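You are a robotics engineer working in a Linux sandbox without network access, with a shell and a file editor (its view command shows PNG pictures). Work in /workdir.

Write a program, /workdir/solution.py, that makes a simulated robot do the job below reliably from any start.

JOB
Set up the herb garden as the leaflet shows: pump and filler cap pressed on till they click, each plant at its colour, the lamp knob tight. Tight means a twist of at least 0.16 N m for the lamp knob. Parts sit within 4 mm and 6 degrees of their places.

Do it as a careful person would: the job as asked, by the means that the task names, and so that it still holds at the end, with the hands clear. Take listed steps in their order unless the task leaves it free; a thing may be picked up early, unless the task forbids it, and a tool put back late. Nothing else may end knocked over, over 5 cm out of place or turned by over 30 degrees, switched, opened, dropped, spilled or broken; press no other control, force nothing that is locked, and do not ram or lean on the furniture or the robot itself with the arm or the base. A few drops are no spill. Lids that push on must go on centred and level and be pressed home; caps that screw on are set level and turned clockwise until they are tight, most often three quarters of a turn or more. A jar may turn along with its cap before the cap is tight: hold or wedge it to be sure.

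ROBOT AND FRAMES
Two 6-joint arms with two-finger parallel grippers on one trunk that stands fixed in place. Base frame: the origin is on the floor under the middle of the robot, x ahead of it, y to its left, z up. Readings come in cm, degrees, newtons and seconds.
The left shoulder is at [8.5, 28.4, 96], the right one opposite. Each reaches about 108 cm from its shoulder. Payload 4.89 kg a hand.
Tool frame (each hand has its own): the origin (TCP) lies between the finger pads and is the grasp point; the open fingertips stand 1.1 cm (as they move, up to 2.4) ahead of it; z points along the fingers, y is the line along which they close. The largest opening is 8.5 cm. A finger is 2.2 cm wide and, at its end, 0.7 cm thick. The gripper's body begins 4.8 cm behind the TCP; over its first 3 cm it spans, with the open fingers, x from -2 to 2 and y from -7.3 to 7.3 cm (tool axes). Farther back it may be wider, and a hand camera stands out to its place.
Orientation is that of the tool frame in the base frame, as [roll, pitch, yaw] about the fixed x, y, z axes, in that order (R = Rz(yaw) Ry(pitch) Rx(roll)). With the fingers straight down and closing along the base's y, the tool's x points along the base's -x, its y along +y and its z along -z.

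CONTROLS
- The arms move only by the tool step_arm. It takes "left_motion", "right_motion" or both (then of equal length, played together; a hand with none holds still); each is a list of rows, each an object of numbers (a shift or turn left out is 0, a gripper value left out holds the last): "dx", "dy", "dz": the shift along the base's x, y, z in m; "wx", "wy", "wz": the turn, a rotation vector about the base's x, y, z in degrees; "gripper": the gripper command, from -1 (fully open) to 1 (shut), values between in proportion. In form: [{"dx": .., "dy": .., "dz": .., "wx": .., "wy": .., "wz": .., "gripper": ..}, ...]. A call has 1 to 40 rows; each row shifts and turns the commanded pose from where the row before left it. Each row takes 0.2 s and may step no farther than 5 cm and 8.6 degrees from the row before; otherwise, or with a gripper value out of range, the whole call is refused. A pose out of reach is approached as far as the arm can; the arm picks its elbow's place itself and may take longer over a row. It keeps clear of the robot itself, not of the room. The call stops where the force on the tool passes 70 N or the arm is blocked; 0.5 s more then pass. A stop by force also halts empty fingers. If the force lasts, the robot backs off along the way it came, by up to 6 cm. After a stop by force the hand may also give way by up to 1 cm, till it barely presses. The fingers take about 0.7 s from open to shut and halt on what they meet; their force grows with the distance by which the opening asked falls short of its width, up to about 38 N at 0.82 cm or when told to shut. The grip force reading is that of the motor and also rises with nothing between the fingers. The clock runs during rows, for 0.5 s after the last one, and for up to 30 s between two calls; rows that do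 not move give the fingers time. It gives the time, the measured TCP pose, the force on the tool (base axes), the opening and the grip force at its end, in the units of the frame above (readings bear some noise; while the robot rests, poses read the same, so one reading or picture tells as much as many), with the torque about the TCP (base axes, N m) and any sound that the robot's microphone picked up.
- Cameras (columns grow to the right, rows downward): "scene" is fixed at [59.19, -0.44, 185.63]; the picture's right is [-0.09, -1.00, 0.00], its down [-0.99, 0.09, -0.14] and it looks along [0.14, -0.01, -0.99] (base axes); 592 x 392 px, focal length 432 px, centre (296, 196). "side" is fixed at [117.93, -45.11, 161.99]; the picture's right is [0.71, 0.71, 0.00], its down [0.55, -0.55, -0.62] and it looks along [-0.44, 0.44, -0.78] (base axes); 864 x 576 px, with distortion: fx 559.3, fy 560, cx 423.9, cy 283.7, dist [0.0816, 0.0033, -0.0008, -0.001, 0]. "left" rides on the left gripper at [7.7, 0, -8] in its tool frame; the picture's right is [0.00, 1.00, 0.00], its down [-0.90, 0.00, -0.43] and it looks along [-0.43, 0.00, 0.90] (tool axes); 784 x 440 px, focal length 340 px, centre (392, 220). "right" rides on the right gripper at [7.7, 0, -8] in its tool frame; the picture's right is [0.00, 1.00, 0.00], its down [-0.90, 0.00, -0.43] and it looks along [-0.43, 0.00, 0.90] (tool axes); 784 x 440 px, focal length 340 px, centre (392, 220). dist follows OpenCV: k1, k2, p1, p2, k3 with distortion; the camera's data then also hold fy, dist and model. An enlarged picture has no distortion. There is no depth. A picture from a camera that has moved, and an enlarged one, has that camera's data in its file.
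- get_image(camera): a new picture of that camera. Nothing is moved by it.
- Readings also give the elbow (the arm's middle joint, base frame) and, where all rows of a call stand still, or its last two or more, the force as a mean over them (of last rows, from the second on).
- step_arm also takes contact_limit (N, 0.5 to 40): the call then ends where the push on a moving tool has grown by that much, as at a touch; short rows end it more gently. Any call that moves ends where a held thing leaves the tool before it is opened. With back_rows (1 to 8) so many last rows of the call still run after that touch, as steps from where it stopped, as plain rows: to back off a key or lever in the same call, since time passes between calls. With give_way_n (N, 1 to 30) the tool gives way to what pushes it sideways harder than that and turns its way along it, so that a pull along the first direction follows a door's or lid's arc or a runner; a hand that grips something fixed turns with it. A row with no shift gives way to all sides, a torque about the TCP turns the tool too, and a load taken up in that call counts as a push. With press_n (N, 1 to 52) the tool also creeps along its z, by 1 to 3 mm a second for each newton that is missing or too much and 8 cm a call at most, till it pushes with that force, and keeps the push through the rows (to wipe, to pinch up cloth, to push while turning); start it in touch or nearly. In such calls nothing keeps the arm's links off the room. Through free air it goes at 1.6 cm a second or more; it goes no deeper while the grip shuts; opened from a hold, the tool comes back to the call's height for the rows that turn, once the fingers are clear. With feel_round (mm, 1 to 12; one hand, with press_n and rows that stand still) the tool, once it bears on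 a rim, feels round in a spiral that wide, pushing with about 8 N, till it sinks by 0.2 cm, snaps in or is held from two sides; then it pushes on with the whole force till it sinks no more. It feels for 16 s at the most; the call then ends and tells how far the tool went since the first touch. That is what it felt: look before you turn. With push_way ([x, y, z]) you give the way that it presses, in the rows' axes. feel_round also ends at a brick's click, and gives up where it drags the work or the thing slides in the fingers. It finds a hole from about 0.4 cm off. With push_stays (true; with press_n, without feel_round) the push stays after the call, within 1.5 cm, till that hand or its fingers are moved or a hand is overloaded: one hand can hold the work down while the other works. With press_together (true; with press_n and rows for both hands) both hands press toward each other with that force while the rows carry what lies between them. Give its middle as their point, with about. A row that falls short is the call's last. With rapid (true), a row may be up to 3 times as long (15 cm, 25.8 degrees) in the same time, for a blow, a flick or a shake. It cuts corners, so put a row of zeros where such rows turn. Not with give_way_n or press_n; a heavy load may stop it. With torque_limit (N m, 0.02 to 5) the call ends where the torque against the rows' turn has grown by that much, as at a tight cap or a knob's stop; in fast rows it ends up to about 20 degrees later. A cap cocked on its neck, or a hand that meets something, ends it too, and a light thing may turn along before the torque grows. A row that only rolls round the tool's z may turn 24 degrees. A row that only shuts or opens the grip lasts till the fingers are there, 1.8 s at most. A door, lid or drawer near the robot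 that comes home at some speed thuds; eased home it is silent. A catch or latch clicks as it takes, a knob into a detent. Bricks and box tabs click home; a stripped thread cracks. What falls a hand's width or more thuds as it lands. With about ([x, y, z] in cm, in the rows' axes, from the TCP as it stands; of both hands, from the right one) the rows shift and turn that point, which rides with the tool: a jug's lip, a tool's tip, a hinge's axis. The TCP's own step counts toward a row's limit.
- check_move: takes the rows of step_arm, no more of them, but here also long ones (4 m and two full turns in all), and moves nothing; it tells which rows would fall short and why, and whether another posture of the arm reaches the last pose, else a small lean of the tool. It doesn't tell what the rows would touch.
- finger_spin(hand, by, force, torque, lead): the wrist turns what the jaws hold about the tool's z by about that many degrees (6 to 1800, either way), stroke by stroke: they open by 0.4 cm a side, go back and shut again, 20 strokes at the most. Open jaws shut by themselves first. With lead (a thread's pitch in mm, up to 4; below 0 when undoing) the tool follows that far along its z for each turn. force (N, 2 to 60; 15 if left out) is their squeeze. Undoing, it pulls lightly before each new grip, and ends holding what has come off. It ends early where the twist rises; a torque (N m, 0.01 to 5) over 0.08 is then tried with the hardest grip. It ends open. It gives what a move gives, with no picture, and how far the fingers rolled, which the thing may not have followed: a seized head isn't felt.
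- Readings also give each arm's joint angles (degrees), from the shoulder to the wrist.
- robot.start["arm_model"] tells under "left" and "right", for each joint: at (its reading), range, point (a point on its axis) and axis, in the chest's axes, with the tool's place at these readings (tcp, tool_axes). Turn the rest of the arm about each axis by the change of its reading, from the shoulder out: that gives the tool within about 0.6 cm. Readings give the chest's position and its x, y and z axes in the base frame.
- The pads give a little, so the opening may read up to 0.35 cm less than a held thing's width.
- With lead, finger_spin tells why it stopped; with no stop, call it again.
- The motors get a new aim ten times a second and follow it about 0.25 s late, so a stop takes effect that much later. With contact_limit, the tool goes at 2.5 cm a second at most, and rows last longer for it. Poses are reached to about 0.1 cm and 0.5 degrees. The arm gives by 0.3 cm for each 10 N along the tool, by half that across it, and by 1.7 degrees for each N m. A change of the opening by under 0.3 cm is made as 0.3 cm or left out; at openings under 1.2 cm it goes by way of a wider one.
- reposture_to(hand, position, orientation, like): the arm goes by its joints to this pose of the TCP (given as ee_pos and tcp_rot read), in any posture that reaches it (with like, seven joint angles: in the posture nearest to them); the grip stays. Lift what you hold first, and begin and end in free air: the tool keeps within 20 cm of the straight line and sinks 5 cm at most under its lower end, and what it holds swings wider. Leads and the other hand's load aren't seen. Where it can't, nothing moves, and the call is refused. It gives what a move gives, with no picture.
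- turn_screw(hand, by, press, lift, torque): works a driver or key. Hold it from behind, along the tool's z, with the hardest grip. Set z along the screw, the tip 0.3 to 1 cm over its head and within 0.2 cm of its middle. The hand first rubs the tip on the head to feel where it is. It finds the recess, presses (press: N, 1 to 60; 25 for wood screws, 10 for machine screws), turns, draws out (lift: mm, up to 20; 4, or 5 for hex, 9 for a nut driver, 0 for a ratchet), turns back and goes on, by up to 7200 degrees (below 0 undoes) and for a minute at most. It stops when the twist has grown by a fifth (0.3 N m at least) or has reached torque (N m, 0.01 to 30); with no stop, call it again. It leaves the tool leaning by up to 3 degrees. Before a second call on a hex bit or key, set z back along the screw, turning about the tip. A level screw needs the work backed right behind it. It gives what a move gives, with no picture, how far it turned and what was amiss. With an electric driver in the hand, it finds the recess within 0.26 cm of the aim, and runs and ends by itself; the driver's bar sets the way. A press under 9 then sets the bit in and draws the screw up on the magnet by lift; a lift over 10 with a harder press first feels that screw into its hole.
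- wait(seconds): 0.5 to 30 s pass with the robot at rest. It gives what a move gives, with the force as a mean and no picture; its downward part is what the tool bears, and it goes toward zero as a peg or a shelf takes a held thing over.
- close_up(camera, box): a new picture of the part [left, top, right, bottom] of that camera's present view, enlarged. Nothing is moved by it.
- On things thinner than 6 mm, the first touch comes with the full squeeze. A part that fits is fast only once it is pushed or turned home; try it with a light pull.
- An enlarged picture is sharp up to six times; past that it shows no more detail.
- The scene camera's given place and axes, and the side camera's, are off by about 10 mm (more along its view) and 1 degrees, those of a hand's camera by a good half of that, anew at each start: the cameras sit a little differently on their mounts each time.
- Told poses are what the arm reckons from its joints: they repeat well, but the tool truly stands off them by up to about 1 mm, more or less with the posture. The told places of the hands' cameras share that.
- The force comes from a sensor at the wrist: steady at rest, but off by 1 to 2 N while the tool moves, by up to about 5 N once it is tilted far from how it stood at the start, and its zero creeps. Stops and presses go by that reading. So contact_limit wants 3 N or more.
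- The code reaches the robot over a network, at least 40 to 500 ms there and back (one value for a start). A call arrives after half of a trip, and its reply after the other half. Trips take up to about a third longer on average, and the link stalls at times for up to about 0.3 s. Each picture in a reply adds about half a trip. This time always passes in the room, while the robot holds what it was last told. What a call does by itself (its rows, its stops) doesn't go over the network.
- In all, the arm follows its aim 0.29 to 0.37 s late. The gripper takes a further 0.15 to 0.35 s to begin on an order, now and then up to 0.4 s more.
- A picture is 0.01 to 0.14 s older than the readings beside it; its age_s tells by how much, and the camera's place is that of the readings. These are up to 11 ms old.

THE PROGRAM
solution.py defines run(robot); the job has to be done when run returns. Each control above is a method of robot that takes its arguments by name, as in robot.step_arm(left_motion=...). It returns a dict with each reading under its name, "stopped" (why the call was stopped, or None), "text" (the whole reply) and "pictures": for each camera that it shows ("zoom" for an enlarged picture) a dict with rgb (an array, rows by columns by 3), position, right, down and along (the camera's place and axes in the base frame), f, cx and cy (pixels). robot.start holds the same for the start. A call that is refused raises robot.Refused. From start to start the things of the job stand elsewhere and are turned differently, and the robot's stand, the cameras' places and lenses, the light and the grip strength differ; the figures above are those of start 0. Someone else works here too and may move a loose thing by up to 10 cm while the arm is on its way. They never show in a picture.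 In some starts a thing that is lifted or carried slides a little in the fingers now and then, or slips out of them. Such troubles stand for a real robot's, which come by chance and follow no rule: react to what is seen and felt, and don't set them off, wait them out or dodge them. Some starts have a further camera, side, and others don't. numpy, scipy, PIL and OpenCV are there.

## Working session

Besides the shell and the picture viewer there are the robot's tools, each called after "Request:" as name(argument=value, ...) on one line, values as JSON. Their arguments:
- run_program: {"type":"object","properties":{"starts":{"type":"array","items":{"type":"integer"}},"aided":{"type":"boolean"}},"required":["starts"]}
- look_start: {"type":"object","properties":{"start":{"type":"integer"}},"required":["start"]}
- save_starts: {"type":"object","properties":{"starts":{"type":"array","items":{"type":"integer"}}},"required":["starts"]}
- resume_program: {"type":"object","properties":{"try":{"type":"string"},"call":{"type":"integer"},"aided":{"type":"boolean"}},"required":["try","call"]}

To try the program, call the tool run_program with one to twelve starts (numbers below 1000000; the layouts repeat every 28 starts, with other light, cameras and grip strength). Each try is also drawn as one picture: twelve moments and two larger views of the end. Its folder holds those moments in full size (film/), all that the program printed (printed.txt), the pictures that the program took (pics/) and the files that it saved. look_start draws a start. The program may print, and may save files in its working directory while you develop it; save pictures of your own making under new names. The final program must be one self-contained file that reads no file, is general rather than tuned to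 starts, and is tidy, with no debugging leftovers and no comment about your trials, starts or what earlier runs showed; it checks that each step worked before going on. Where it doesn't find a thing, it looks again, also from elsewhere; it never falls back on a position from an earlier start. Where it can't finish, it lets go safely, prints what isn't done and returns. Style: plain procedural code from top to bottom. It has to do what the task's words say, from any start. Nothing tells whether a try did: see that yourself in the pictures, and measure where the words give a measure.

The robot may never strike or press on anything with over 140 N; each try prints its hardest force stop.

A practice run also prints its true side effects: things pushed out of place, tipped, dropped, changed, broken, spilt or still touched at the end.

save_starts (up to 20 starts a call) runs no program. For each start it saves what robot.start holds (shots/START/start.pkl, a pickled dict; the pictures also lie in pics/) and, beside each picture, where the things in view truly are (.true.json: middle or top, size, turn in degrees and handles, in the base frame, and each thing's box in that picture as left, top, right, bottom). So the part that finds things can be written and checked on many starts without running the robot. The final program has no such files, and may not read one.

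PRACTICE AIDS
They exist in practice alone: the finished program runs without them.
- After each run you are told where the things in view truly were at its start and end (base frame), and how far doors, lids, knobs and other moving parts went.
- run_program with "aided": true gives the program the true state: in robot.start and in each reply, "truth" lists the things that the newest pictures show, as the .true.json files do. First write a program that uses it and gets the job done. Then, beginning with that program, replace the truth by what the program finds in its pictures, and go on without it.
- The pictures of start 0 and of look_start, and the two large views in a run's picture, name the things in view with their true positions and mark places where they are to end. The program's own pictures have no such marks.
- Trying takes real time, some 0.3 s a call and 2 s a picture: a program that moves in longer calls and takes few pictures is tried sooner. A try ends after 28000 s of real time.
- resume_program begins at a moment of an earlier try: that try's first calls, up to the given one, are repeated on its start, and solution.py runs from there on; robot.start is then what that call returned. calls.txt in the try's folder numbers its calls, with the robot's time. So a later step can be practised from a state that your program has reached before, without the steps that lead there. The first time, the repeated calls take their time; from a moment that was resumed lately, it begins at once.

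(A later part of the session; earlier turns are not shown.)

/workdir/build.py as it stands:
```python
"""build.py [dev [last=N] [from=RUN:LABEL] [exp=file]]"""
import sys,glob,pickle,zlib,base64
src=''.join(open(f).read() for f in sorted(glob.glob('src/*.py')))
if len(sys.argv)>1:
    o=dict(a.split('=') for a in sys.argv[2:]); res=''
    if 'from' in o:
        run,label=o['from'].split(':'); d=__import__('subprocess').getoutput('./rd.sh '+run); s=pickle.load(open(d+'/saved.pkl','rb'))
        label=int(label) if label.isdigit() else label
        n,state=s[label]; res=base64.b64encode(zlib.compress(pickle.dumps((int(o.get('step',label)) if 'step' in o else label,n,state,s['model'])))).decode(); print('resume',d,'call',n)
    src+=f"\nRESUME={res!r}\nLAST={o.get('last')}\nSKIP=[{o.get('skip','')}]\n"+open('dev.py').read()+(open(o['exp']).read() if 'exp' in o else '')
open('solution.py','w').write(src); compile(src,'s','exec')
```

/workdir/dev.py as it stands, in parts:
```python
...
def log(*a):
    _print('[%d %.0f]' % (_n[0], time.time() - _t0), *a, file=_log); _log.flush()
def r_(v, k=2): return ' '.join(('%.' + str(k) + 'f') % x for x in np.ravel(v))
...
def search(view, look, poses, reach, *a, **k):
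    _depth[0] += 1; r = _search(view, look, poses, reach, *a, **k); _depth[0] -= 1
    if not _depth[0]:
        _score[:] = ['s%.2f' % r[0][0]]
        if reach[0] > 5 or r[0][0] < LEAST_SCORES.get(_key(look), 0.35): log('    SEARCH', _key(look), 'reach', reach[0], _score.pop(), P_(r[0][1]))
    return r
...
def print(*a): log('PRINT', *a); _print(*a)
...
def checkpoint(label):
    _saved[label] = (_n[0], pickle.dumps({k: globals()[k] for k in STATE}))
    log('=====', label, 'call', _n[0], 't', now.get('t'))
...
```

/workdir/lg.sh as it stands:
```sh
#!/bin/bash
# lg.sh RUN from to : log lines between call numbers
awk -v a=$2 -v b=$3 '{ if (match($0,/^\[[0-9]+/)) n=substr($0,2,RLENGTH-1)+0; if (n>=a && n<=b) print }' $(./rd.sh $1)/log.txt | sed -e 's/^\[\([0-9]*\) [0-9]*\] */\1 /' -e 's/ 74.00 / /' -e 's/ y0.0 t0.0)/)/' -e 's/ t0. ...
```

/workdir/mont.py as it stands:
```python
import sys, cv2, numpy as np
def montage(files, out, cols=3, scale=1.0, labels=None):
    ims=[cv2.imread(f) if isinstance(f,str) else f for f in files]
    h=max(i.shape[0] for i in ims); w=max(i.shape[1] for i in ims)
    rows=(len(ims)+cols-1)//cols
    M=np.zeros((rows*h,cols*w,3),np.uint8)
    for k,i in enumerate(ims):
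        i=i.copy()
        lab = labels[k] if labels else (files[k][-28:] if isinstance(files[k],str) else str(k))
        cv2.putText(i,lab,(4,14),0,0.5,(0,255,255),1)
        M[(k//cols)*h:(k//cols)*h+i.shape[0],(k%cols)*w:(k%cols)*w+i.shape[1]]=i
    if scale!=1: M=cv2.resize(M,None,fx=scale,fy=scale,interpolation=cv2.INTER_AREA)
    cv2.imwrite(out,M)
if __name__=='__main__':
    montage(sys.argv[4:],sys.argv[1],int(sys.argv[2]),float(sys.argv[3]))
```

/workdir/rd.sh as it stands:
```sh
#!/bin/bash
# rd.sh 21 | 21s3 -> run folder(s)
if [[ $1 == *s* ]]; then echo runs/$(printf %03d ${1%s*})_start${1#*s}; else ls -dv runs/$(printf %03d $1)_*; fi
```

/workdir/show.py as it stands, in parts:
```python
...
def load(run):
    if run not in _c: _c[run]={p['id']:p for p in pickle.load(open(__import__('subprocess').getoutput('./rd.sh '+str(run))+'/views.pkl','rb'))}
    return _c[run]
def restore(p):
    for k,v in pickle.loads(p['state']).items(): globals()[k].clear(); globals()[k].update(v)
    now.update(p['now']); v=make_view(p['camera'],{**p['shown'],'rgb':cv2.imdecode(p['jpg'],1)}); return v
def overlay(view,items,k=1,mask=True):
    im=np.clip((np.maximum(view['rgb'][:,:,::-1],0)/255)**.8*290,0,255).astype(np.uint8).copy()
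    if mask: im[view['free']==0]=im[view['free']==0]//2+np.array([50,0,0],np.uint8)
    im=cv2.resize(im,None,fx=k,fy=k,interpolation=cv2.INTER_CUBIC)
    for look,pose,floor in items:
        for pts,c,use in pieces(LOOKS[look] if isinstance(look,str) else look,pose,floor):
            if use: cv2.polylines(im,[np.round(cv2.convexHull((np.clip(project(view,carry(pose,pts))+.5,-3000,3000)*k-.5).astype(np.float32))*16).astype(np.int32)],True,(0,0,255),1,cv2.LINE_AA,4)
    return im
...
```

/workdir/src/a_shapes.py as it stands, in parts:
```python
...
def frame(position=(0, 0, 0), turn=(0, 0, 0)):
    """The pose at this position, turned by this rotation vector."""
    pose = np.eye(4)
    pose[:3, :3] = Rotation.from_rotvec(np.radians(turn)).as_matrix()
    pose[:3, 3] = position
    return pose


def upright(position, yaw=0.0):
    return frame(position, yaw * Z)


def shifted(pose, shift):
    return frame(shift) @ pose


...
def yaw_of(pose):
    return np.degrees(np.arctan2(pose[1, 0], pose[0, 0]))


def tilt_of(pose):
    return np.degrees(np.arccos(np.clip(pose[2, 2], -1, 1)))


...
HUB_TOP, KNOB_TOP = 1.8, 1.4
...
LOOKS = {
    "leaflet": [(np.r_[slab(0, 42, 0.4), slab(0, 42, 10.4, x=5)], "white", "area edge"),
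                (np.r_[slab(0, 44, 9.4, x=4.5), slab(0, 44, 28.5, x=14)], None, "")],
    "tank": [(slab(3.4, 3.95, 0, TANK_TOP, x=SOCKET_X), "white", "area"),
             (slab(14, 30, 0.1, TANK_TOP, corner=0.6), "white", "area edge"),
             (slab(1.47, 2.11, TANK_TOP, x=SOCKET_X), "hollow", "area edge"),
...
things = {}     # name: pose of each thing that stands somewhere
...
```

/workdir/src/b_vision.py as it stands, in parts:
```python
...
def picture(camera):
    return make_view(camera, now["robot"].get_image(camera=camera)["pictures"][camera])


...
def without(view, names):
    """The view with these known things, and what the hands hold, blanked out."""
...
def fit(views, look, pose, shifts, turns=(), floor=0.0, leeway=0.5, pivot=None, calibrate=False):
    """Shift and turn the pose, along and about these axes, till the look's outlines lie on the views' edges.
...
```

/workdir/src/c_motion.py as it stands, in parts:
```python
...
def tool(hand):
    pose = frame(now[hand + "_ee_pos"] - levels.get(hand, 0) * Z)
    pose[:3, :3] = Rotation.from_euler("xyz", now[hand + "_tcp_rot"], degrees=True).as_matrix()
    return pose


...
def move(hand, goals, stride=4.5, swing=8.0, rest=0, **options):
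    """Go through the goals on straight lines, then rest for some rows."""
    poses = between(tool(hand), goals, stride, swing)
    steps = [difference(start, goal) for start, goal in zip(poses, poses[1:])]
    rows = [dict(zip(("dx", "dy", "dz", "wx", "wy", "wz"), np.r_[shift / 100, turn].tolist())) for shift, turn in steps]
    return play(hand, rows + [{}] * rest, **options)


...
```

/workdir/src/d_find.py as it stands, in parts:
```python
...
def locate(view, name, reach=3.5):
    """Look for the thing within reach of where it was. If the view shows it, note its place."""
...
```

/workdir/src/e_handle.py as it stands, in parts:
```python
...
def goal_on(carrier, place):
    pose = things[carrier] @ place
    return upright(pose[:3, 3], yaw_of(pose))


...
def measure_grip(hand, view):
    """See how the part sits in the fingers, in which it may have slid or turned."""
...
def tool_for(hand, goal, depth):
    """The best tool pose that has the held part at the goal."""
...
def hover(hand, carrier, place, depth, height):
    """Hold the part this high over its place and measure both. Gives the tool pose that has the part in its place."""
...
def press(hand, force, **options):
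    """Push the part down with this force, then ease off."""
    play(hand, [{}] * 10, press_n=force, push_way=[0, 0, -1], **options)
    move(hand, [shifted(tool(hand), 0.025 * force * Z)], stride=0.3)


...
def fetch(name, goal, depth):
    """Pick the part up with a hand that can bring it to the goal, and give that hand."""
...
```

```bash
cd /workdir; ./lg.sh 21s3 303 316 170 | grep -v TRUTH; ./lg.sh 21s5 306 312 170 | grep -v TRUTH; grep -h "HOLD dome" runs/021*/log.txt; python3 show.py 21s3 308 21s5:308 315 325 cols=2 scale=1
```

```text
303 . 1 r 104.51 -22.96 90.12 y-19.1 l35.0 F 0.2 -0.2 2.8 M 0.03 0.26 0.01 w 2.0  
303 HOLD post 104.51 -22.96 90.02 y-19 l35 slack 2.0 w 2.0
304 . 6 r 104.52 -22.95 94.40 y-19.1 l35.0 F 0.4 -0.2 0.8 M 0.02 0.20 -0.01 w 2.0  
305 . 14 r 81.71 -3.05 100.53 y0.6 l35.1 F 0.3 -0.3 1.1 M -0.01 0.20 0.01 w 2.0  
306 fit post  (82.46 -3.16 84.81 y-6.7 t0.1) q0.71 d 0.01 -0.21 0.00
306 fit post  (82.35 -2.99 84.89 y3.8 t0.9) q0.94 d -0.10 0.17 0.08
306 grip 8.41 0.10 13.08 part (82.35 -2.99 84.89 y3.8 t0.9)
306 fit deck  (73.80 -3.00 81.40 y0.5) q0.00 d 0.00 0.00 0.00
306 SEARCH deck reach 3.5 s0.01 (77.46 -4.34 81.40 y-9.5)
306 fit deck  (73.80 -3.00 81.40 y0.5) q0.00 d 0.00 0.00 0.00
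306 SEARCH deck reach 13 s0.02 (88.46 -0.34 81.40 y75.5)
307 . 9 r 70.36 -3.00 103.54 y-0.3 l0.1 F 0.4 0.4 0.7 M -0.07 0.04 -0.01 w 2.0  
308 fit deck  (73.79 -2.99 81.40 y0.5) q1.00 d -0.00 0.01 0.00
309 . 11 r 81.56 -2.78 98.50 y-2.5 l35.6 F -0.2 -0.6 1.4 M 0.03 0.19 0.03 w 2.0  
310 . 40 r 81.54 -2.77 97.82 y-2.5 l35.6 F 0.5 -0.1 3.3 M 0.04 0.35 0.04 w 2.0 {'contact_limit': 4} STOP 10 (right) as much as was asked; the commanded pose now lies on t
310 lower: high by 3.89
311 . 10 r 81.58 -2.72 93.90 y-1.6 l35.7 F 0.8 -0.5 3.8 M -0.01 0.25 0.05 w 2.0 {'press_n': 9, 'feel_round': 4} the right tool went since the first touch: [0.05, 0.05, -3
312 . 1 r 81.60 -2.72 94.02 y-1.5 l35.6 F 0.7 -0.5 0.0 M 0.04 0.26 0.05 w 2.0  
313 . 1 r 81.59 -2.71 94.07 y-1.6 l35.7 F 0.1 -0.5 2.0 M 0.02 0.20 0.03 w 4.41  
314 . 8 r 76.97 -2.54 100.54 y-1.5 l35.7 F 0.5 -0.5 1.8 M 0.01 0.23 0.02 w 4.41  
315 fit deck  (73.77 -3.02 81.40 y0.5) q0.96 d -0.03 -0.03 0.00
315 fit post  (82.46 -2.93 78.30 y0.5) q0.88 d -0.00 0.01 0.00
315 INSTALLED tank -0.00 0.01 0.00 1.00
315 ===== tank call 315 t 770.0
315 ===== 9 call 315 t 770.0
316 . 1 r 76.97 -2.54 100.53 y-1.6 l35.7 F 0.7 -0.4 1.5 M 0.00 0.22 0.01 w 4.73  
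306 fit post  (81.74 -0.64 84.83 y2.2 t0.1) q0.92 d 0.05 0.12 0.00
306 grip 6.01 0.01 14.45 part (81.74 -0.64 84.83 y2.2 t0.1)
306 fit deck  (73.15 -0.70 81.40 y0.1) q0.78 d 0.10 0.11 0.00
306 SEARCH deck reach 3.5 s0.11 (73.05 -1.14 81.40 y0.1)
306 fit deck  (73.15 -0.70 81.40 y0.1) q0.78 d 0.10 0.11 0.00
306 SEARCH deck reach 13 s0.11 (73.05 -1.14 81.40 y0.1)
307 . 8 r 69.57 -0.78 103.53 y-0.0 l0.2 F -0.1 0.0 -0.7 M 0.05 -0.02 0.02 w 1.99  
308 fit deck  (73.12 -0.83 81.40) q0.99 d 0.07 -0.02 0.00
309 . 11 r 81.20 -0.80 98.55 y-2.3 l24.6 F -1.4 -1.0 -1.1 M 0.17 -0.14 0.11 w 1.99  
310 . 40 r 81.21 -0.78 97.78 y-2.3 l25.0 F -1.3 -0.8 -0.9 M 0.22 -0.19 0.12 w 1.99 {'contact_limit': 4} STOP 9 (right) as much as was asked; the commanded pose now lies o
310 lower: high by 3.79
311 . 10 r 81.21 -0.67 93.87 y-0.2 l25.0 F -1.0 -0.9 0.6 M 0.23 -0.27 0.13 w 1.99 {'press_n': 9, 'feel_round': 4} the right tool went since the first touch: [-0.01, 0.07,
312 . 1 r 81.22 -0.67 94.02 y-0.2 l24.9 F -0.9 -1.3 -1.9 M 0.21 -0.18 0.13 w 1.99  
[276 409]   HOLD dome 1 98.38 -32.89 78.08 y-0 l6 slack 2.1 w 4.19
[289 440]   HOLD dome 2 93.78 -18.69 78.06 y0 l0 slack 1.5 w 4.08
[274 400]   HOLD dome 1 94.68 -29.94 77.85 y0 l0 slack 2.9 w 4.15
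[287 426]   HOLD dome 2 95.61 -17.48 78.10 y0 l6 slack 1.9 w 4.15
[274 416]   HOLD dome 1 93.00 -26.05 77.98 y0 l1 slack 3.9 w 4.17
[287 444]   HOLD dome 2 93.02 -17.82 77.88 y0 l0 slack 2.0 w 4.13Traceback (most recent call last):
  File "/workdir/show.py", line 25, in <module>
    p=load(run)[int(j)]; v=restore(p); im=overlay(v,[] if 'plain' in o else [d for d in p['drawn'] if d[0] in LOOKS],k,'plain' not in o)
      ~~~~~~~~~^^^^^^^^
KeyError: 325
```

```bash
cd /workdir; python3 show.py 21s3 306 21s5:306 315 282 cols=2 scale=1
```

```text
(no output)
```

View /workdir/v/a.png

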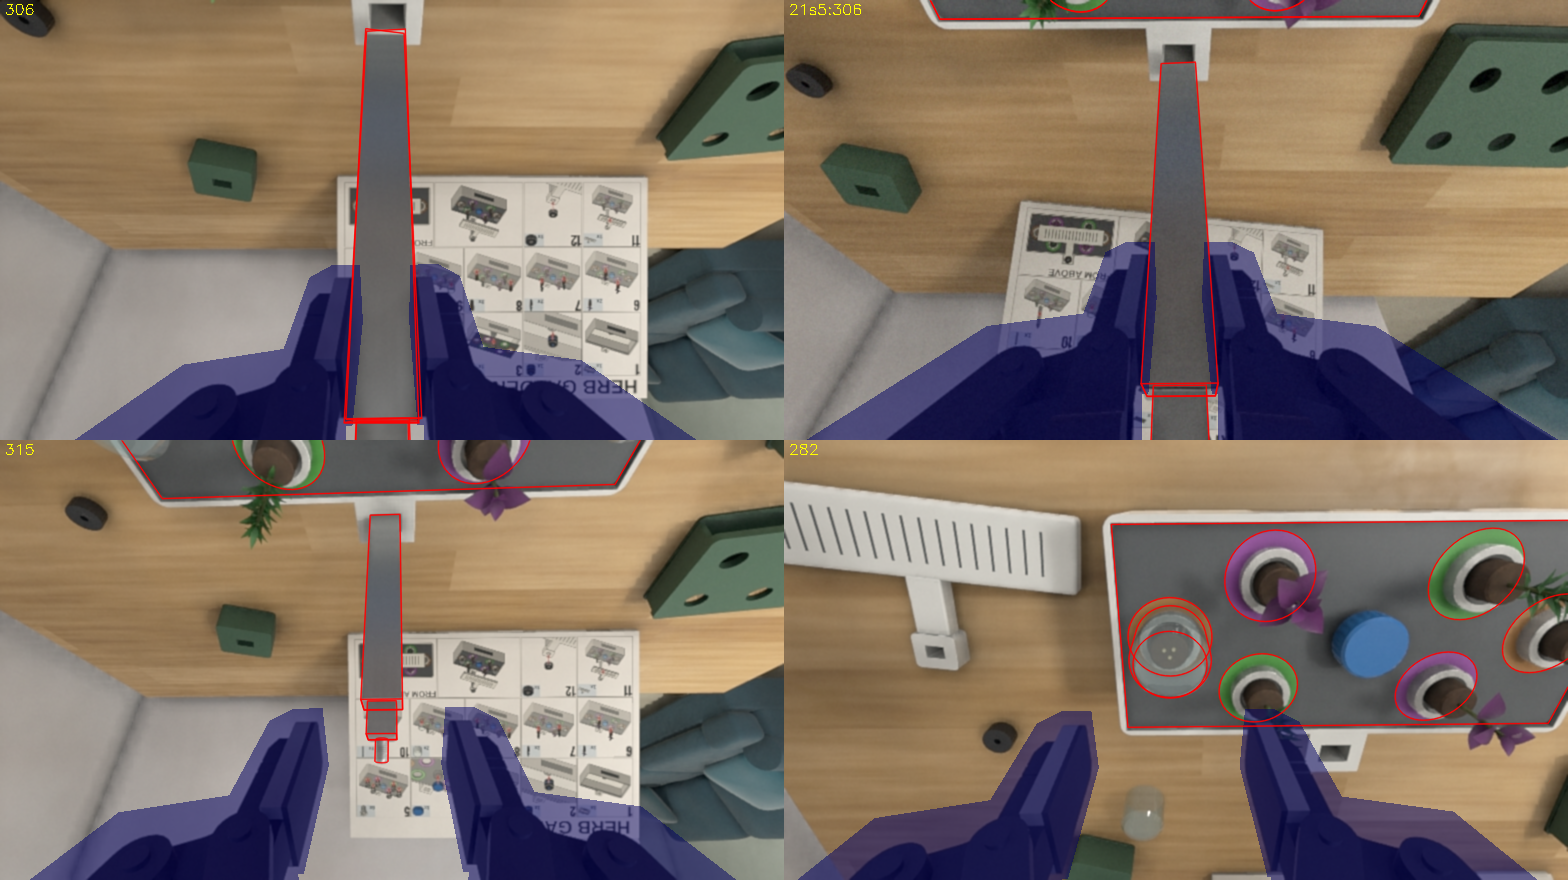

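```bash
cd /workdir; cat > e7.py <<'EOF'
def experiment():
    place=frame(HUB_TOP*Z)
    h=fetch("knob",goal_on("lamp",place),0)
    hover(h,"lamp",place,0,5.0)
    checkpoint("hover")
    goal=tool_for(h,upright(things["lamp"][:3,3]+HUB_TOP*Z),0)
    log('goal',r_(goal[:3,3]))
    for off in [(0,0),(0.1,0),(-0.1,0),(0,0.1),(0,-0.1),(0.2,0),(-0.2,0),(0,0.2),(0,-0.2),(0,0)]:
        g=shifted(goal,(*off,0)); errs=[]
        for k in range(3):
            move(h,[shifted(g,1.4*Z)],stride=0.5,rest=2); errs.append(r_((tool(h)-g)[:2,3]))
        move(h,[shifted(g,-0.35*Z)],stride=0.12,contact_limit=4); a=(tool(h)-goal)[:3,3]
        press(h,7); b=(tool(h)-goal)[:3,3]; c=b
        if b[2]>0.8: press(h,7,feel_round=3); c=(tool(h)-goal)[:3,3]
        move(h,[shifted(tool(h),1.2*Z)],stride=0.3)
        log('RES',off,errs,'touch',r_(a),'press',r_(b),'feel',r_(c))
        move(h,[shifted(goal,(-1,0,4))],stride=1,rest=2); v=picture(h); locate(v,'lamp'); measure_grip(h,v)
        goal=tool_for(h,upright(things["lamp"][:3,3]+HUB_TOP*Z),0)
EOF
python3 build.py dev from=21s3:10 exp=e7.py
```

```text
resume runs/021_start3 call 331
```

Request:
resume_program(try="021_start3", call=331, aided=true)

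```text
start 3: the program ran to its end; ended at 1039 s after 107 calls; force stops 0; side effects: herb knob is still touched; picture: runs/022_start3/film.png
truly, at the start (base frame, cm): garden tank middle [89.4, 5.1, 78.1], turned -90.0 degrees; planting deck middle [72.2, 1.0, 75.1], turned -91.0 degrees; grow basket middle [67.7, 37.4, 76.9], turned -64.0 degrees; purple basil seedling middle [95.8, 43.8, 78.8], turned -81.0 degrees; grow basket middle [70.3, 31.8, 76.9], turned -64.0 degrees; purple basil seedling middle [91.5, 30.6, 78.8], turned -31.0 degrees; grow basket middle [73.0, 26.2, 76.9], turned -64.0 degrees; rosemary seedling middle [97.6, 31.6, 79.9], turned 19.0 degrees; grow basket middle [73.2, 40.0, 76.9], turned -64.0 degrees; rosemary seedling middle [90.6, 36.8, 79.9], turned 69.0 degrees; grow basket middle [75.9, 34.5, 76.9], turned -64.0 degrees; seed plug middle [89.6, 42.9, 77.2], turned 119.0 degrees; grow basket middle [78.6, 28.9, 76.9], turned -64.0 degrees; seed plug middle [96.7, 37.7, 77.2], turned 169.0 degrees; clear dome middle [95.7, -17.4, 75.8], turned -81.0 degrees; clear dome middle [94.6, -29.8, 75.8], turned -108.0 degrees
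truly, at the end (base frame, cm): garden tank middle [75.4, -2.9, 78.1], turned -90.0 degrees; planting deck middle [73.7, -2.9, 82.5], turned -90.0 degrees; grow basket middle [70.0, 2.9, 80.5], turned -59.0 degrees; purple basil seedling middle [77.2, 2.9, 82.8], turned -1.0 degrees; grow basket middle [70.2, -8.7, 80.5], turned -47.0 degrees; purple basil seedling middle [70.3, -8.7, 82.8], turned -47.0 degrees; grow basket middle [73.7, -14.4, 80.5], turned 46.0 degrees; rosemary seedling middle [77.3, -8.7, 83.9], turned 11.0 degrees; grow basket middle [73.6, 8.6, 80.5], turned 30.0 degrees; rosemary seedling middle [70.0, 2.9, 83.9], turned 90.0 degrees; grow basket middle [77.3, 2.9, 80.5], turned -44.0 degrees; seed plug middle [73.7, -14.4, 81.2], turned 125.0 degrees; grow basket middle [77.3, -8.7, 80.5], turned -44.0 degrees; seed plug middle [73.6, 8.6, 81.2], turned 176.0 degrees; clear dome middle [73.5, 8.6, 83.8], turned -80.0 degrees; clear dome middle [73.8, -14.4, 83.8], turned -108.0 degrees
```

```bash
cd /workdir; grep -h "RES\|goal\|fit lamp\|grip\|Error" runs/022*/log.txt | sed -e 's/^\[\([0-9]*\) [0-9]*\] */\1 /' | cut -c1-170 | awk '/RES|goal/ {print; next} /fit lamp/ {printf "   lamp %s %s ", $4,$5; next} /grip/ {printf "   grip %s %s %s", $3,$4,$5}'; ./lg.sh 22 342 352 130
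```

```text
   grip -0.01 -0.02 2.74   lamp (82.19 -2.94 340 goal 82.20 -2.93 100.21
347 RES (0, 0) ['-0.04 0.02', '-0.04 0.02', '-0.04 0.01'] touch 0.03 0.04 0.63 press 0.02 0.06 0.62 feel 0.02 0.06 0.62
   lamp (82.53 -2.71    lamp s0.39 (81.93    grip -0.00 -0.03 2.74358 RES (0.1, 0) ['-0.04 -0.03', '0.03 0.06', '0.00 0.03'] touch 0.11 0.07 1.40 press 0.14 0.03 1.37 feel 0.17 0.74 0.92
   lamp (82.19 -2.94    grip 0.02 -0.06 2.49369 RES (-0.1, 0) ['-0.06 -0.01', '-0.04 -0.03', '0.04 -0.02'] touch -0.06 -0.03 1.12 press -0.07 -0.06 0.98 feel 0.03 -0.25 0.65
   lamp (82.19 -2.95    grip 0.03 0.03 2.49378 RES (0, 0.1) ['0.03 0.09', '-0.02 -0.07', '-0.07 0.05'] touch -0.05 0.14 1.12 press -0.05 0.11 0.66 feel -0.05 0.11 0.66
   lamp (82.18 -2.95    grip 0.04 0.01 2.49387 RES (0, -0.1) ['-0.03 0.08', '-0.02 0.01', '0.00 -0.00'] touch -0.05 -0.12 0.66 press 0.02 -0.14 0.64 feel 0.02 -0.14 0.64
   lamp (82.19 -2.76    grip -0.01 0.05 2.49398 RES (0.2, 0) ['0.02 -0.04', '-0.01 0.09', '0.05 0.00'] touch 0.21 -0.06 1.13 press 0.20 -0.08 1.12 feel 0.15 0.15 0.67
   lamp (82.17 -2.60    grip 0.01 0.02 2.49407 RES (-0.2, 0) ['-0.09 0.02', '0.01 0.05', '0.03 -0.06'] touch -0.08 -0.07 0.69 press -0.13 -0.05 0.69 feel -0.13 -0.05 0.69
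   lamp (82.19 -2.59    grip 0.02 0.05 2.49418 RES (0, 0.2) ['-0.05 0.03', '0.09 -0.02', '-0.03 -0.02'] touch -0.03 0.17 1.14 press -0.06 0.13 1.13 feel -0.10 -0.05 1.12
   lamp (82.19 -3.03    grip 0.01 0.04 2.49427 RES (0, -0.2) ['-0.01 -0.08', '0.06 0.01', '-0.05 -0.01'] touch -0.04 -0.15 0.66 press -0.04 -0.15 0.66 feel -0.04 -0.15 0.66
   lamp (82.45 -2.82    lamp s0.39 (81.11    grip 0.06 0.03 2.49436 RES (0, 0) ['0.07 0.02', '-0.03 0.01', '-0.03 -0.02'] touch -0.04 -0.02 0.82 press -0.03 -0.01 0.80 feel -0.03 -0.01 0.80
   lamp (81.10 -2.88    lamp s0.60 (82.20    grip 0.03 -0.04 2.49342 . 3 r 82.16 -2.91 101.74 y-0.0 l0.1 F 0.2 1.2 1.9 M -0.17 0.03 0.00 w 2.81  
343 . 3 r 82.16 -2.92 101.63 y0.5 l0.6 F 0.3 1.3 2.1 M -0.19 0.03 0.00 w 2.81  
344 . 14 r 82.23 -2.89 100.94 y-0.0 l0.5 F 0.1 1.0 2.4 M -0.13 -0.02 0.01 w 2.81 {'contact_limit': 4} STOP 10 (right) as much as w
345 . 10 r 82.22 -2.88 100.93 y-0.0 l0.4 F 0.7 0.8 7.3 M -0.11 0.07 0.00 w 2.81 {'press_n': 7} 
346 . 1 r 82.22 -2.87 100.93 y-0.0 l0.4 F 0.6 1.2 4.3 M -0.15 0.00 -0.01 w 2.81  
347 . 5 r 82.25 -2.89 101.94 y-0.0 l0.5 F -0.4 0.8 -1.3 M -0.04 0.06 -0.02 w 2.81  
347 RES (0, 0) ['-0.04 0.02', '-0.04 0.02', '-0.04 0.01'] touch 0.03 0.04 0.63 press 0.02 0.06 0.62 feel 0.02 0.06 0.62
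348 . 5 r 81.20 -2.92 104.45 y-0.0 l0.3 F 0.3 1.0 -1.4 M -0.07 -0.01 -0.01 w 2.81  
349 fit lamp  (82.53 -2.71 95.67 y1.4 t1.3) q0.17 d 0.34 0.23 0.00
349 fit lamp s0.39 (81.93 -3.57 95.67 y-2.4 t0.9) q0.19 d 0.41 -0.30 0.00
349 fit knob  (81.19 -2.95 101.61 y-0.0) q0.74 d -0.00 -0.02 0.00
349 fit knob  (81.25 -2.95 101.62 y0.0 t5.2) q0.83 d 0.06 -0.00 0.01
349 grip -0.00 -0.03 2.74 part (81.19 -2.95 101.61 y-0.0)
350 . 8 r 81.98 -3.57 102.19 y44.6 l0.2 F -0.2 2.4 9.0 M -0.10 0.09 -0.15 w 2.73  
351 . 3 r 82.05 -3.48 101.88 y44.9 l0.3 F -0.4 2.7 12.3 M -0.02 0.08 -0.19 w 2.73  
352 . 3 r 82.02 -3.51 101.79 y45.2 l0.4 F -0.3 3.6 14.3 M 0.04 0.07 -0.19 w 2.73  
```

```bash
cd /workdir; cat > t11.py <<'EOF'
exec(open('show.py').read().split("if __name__")[0])
ims=[]
for i in (349,429):
    p=load('22')[i]; v=restore(p); v=without(v,[]); base=upright(things['lamp'][:3,3],yaw_of(things['lamp']))
    for t in (0,-2,-3.5,-5):
        for lw in (0.5,1.0):
            pose,q=fit([v],LOOKS['lamp'],base@frame(turn=t*Y),[X,Y],[Y,Z],leeway=lw); print(i,t,lw,pose[:3,3].round(2),round(tilt_of(pose),1),round(q,2))
    ims.append(overlay(v,[('lamp',things['lamp'],0)]))
montage(ims,'v/a.png',2,1,['a','b'])
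EOF
python3 t11.py
```

```text
349 0 0.5 [82.52 -2.75 95.67] 3.3 0.13
349 0 1.0 [82.62 -3.1  95.67] 3.4 0.14
349 -2 0.5 [82.56 -2.75 95.67] 1.4 0.17
349 -2 1.0 [82.62 -2.89 95.67] 3.4 0.15
349 -3.5 0.5 [82.71 -2.7  95.67] 1.7 0.11
349 -3.5 1.0 [82.85 -2.86 95.67] 1.7 0.12
349 -5 0.5 [82.93 -2.71 95.67] 7.8 0.08
349 -5 1.0 [83.13 -3.05 95.67] 10.4 0.09
429 0 0.5 [82.38 -2.81 95.67] 2.4 0.15
429 0 1.0 [82.4  -3.97 95.67] 2.6 0.15
429 -2 0.5 [82.38 -2.81 95.67] 2.4 0.14
429 -2 1.0 [82.39 -3.98 95.67] 2.7 0.15
429 -3.5 0.5 [82.39 -2.81 95.67] 2.3 0.14
429 -3.5 1.0 [82.4  -3.97 95.67] 2.7 0.15
429 -5 0.5 [82.4  -2.8  95.67] 1.8 0.14
429 -5 1.0 [82.38 -3.98 95.67] 2.7 0.15
```

View /workdir/v/a.png

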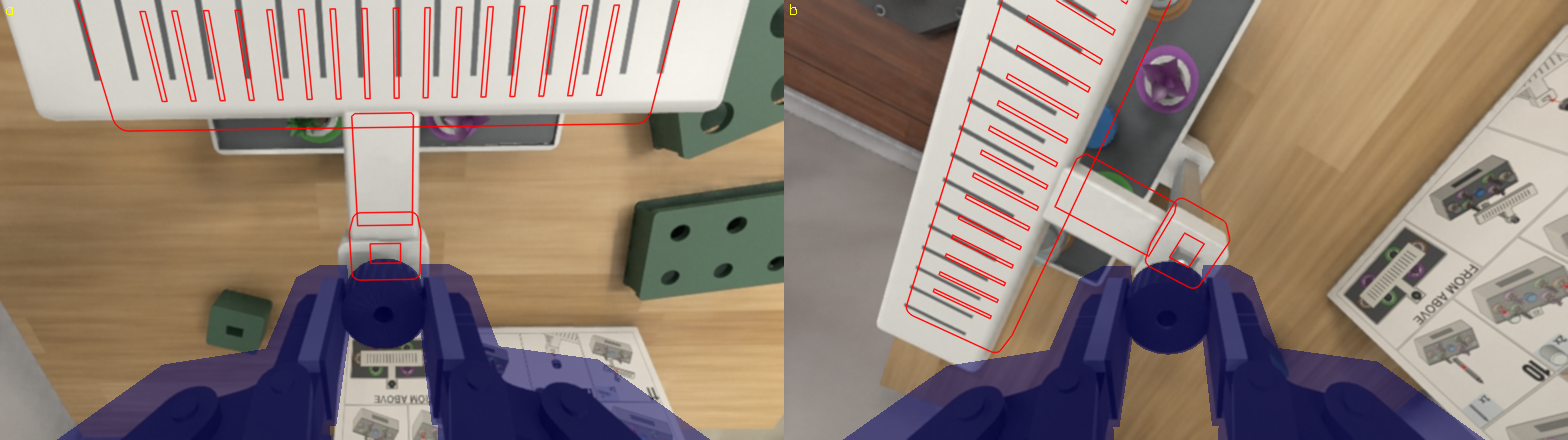

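```bash
cd /workdir; cat > qs.py <<'EOF'
import re,glob,sys,collections,numpy as np
D=collections.defaultdict(list)
for f in sum([glob.glob(f'runs/{int(r):03d}*/log.txt') for r in sys.argv[1:]],[]):
    for l in open(f):
        m=re.search(r'\[(\d+) \d+\] +fit ([a-z ]+?) s([\d.]+) \(([-\d.]+) ([-\d.]+) ([\d.]+).* q([\d.]+)',l)
        if m: D[m[2]].append((float(m[7]),float(m[3]),f[5:-8].replace('_start','s').lstrip('0')+':'+m[1]))
for k,v in D.items():
    v.sort(); print(k,len(v),'minscore %.2f'%min(x[1] for x in v),' '.join('%.2f/%.2f@%s'%x for x in v[:5]))
EOF
python3 qs.py 15 17 19 21; grep -h "SEARCH" runs/021*/log.txt | awk '{k=$4; if ($5=="rack") k=k"rack"; if ($0~/reach 35/) s[k]=s[k]" "substr($0,index($0," s0")+2,4); else t[k]++} END {for (k in s) print k,s[k]; for (k in t) print "other",k,t[k]}'
```

```text
deck 50 minscore 0.48 0.42/0.60@21s2:7 0.42/0.71@21s3:26 0.42/0.72@15s1:7 0.46/0.63@21s4:77 0.54/0.66@21s2:26
basket rack 21 minscore 0.86 0.75/0.94@21s4:123 0.75/0.94@21s4:123 0.88/0.93@15s1:169 0.91/0.93@15s1:169 0.92/0.94@15s1:103
plant rack 36 minscore 0.83 0.67/0.91@21s4:203 0.67/0.91@21s4:203 0.68/0.92@21s4:252 0.70/0.91@21s5:184 0.71/0.87@21s4:137
block 11 minscore 0.86 1.00/0.86@15s1:40 1.00/0.86@21s5:38 1.00/0.87@15s1:38 1.00/0.88@21s3:40 1.00/0.89@17s1:295
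lamp 8 minscore 0.69 0.28/0.75@19s1:337 0.31/0.71@19s1:328 0.71/0.70@21s5:331 1.00/0.69@15s1:38 1.00/0.73@21s2:38
cap 12 minscore 0.78 0.86/0.89@15s1:45 0.92/0.78@15s1:38 0.92/0.79@21s3:38 0.94/0.87@15s1:87 0.94/0.88@15s1:87
pump 13 minscore 0.37 0.68/0.79@21s4:58 0.72/0.80@15s1:58 0.74/0.42@21s3:45 0.74/0.43@21s3:45 0.80/0.76@15s1:45
knob 10 minscore 0.84 0.88/0.91@15s1:40 0.96/0.84@21s5:361 0.97/0.89@15s1:38 0.97/0.90@21s2:38 0.98/0.92@17s1:269
dome 52 minscore 0.85 0.46/0.96@21s5:42 0.48/0.98@15s1:42 0.49/0.95@21s2:78 0.50/0.98@15s1:77 0.50/1.00@15s1:40
tank 10 minscore 0.38 0.60/0.44@15s1:58 0.62/0.38@21s2:58 0.65/0.45@21s4:58 0.68/0.39@21s3:58 0.84/0.45@15s1:51
basket 12 minscore 0.79 0.92/0.94@15s1:156 0.94/0.81@15s1:114 0.96/0.79@15s1:128 0.96/0.80@15s1:167 0.96/0.81@15s1:180
basil 36 minscore 0.52 0.42/0.78@21s5:196 0.45/0.75@17s1:208 0.46/0.52@21s2:23 0.47/0.75@21s3:210 0.50/0.72@21s5:210
rosemary 10 minscore 0.82 0.52/0.86@17s1:223 0.55/0.85@21s2:225 0.59/0.88@21s5:225 0.62/0.83@21s3:239 0.68/0.89@21s3:225
seed plug 16 minscore 0.64 0.50/0.69@17s1:251 0.56/0.68@21s5:253 0.58/0.83@21s3:255 0.60/0.64@21s2:267 0.64/0.82@21s2:255
cap  0.64 0.61 0.63 0.63
block  0.80 0.81 0.76 0.81
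plantrack  0.82 0.78 0.82 0.76
tank  0.75 0.50 0.74 0.61
pump  0.81 0.60 0.82 0.74
leaflet  0.81 0.71 0.76 0.75
fullrack  0.73 0.73 0.74 0.80
deck  0.60 0.62 0.61 0.69
knob  0.80 0.79 0.82 0.84
dome  0.98 0.98 0.97 0.97 0.98 0.97 0.97 0.96
lamp  0.74 0.68 0.67 0.59
other tank 5
other deck 7
other knob 4
other dome 8
```

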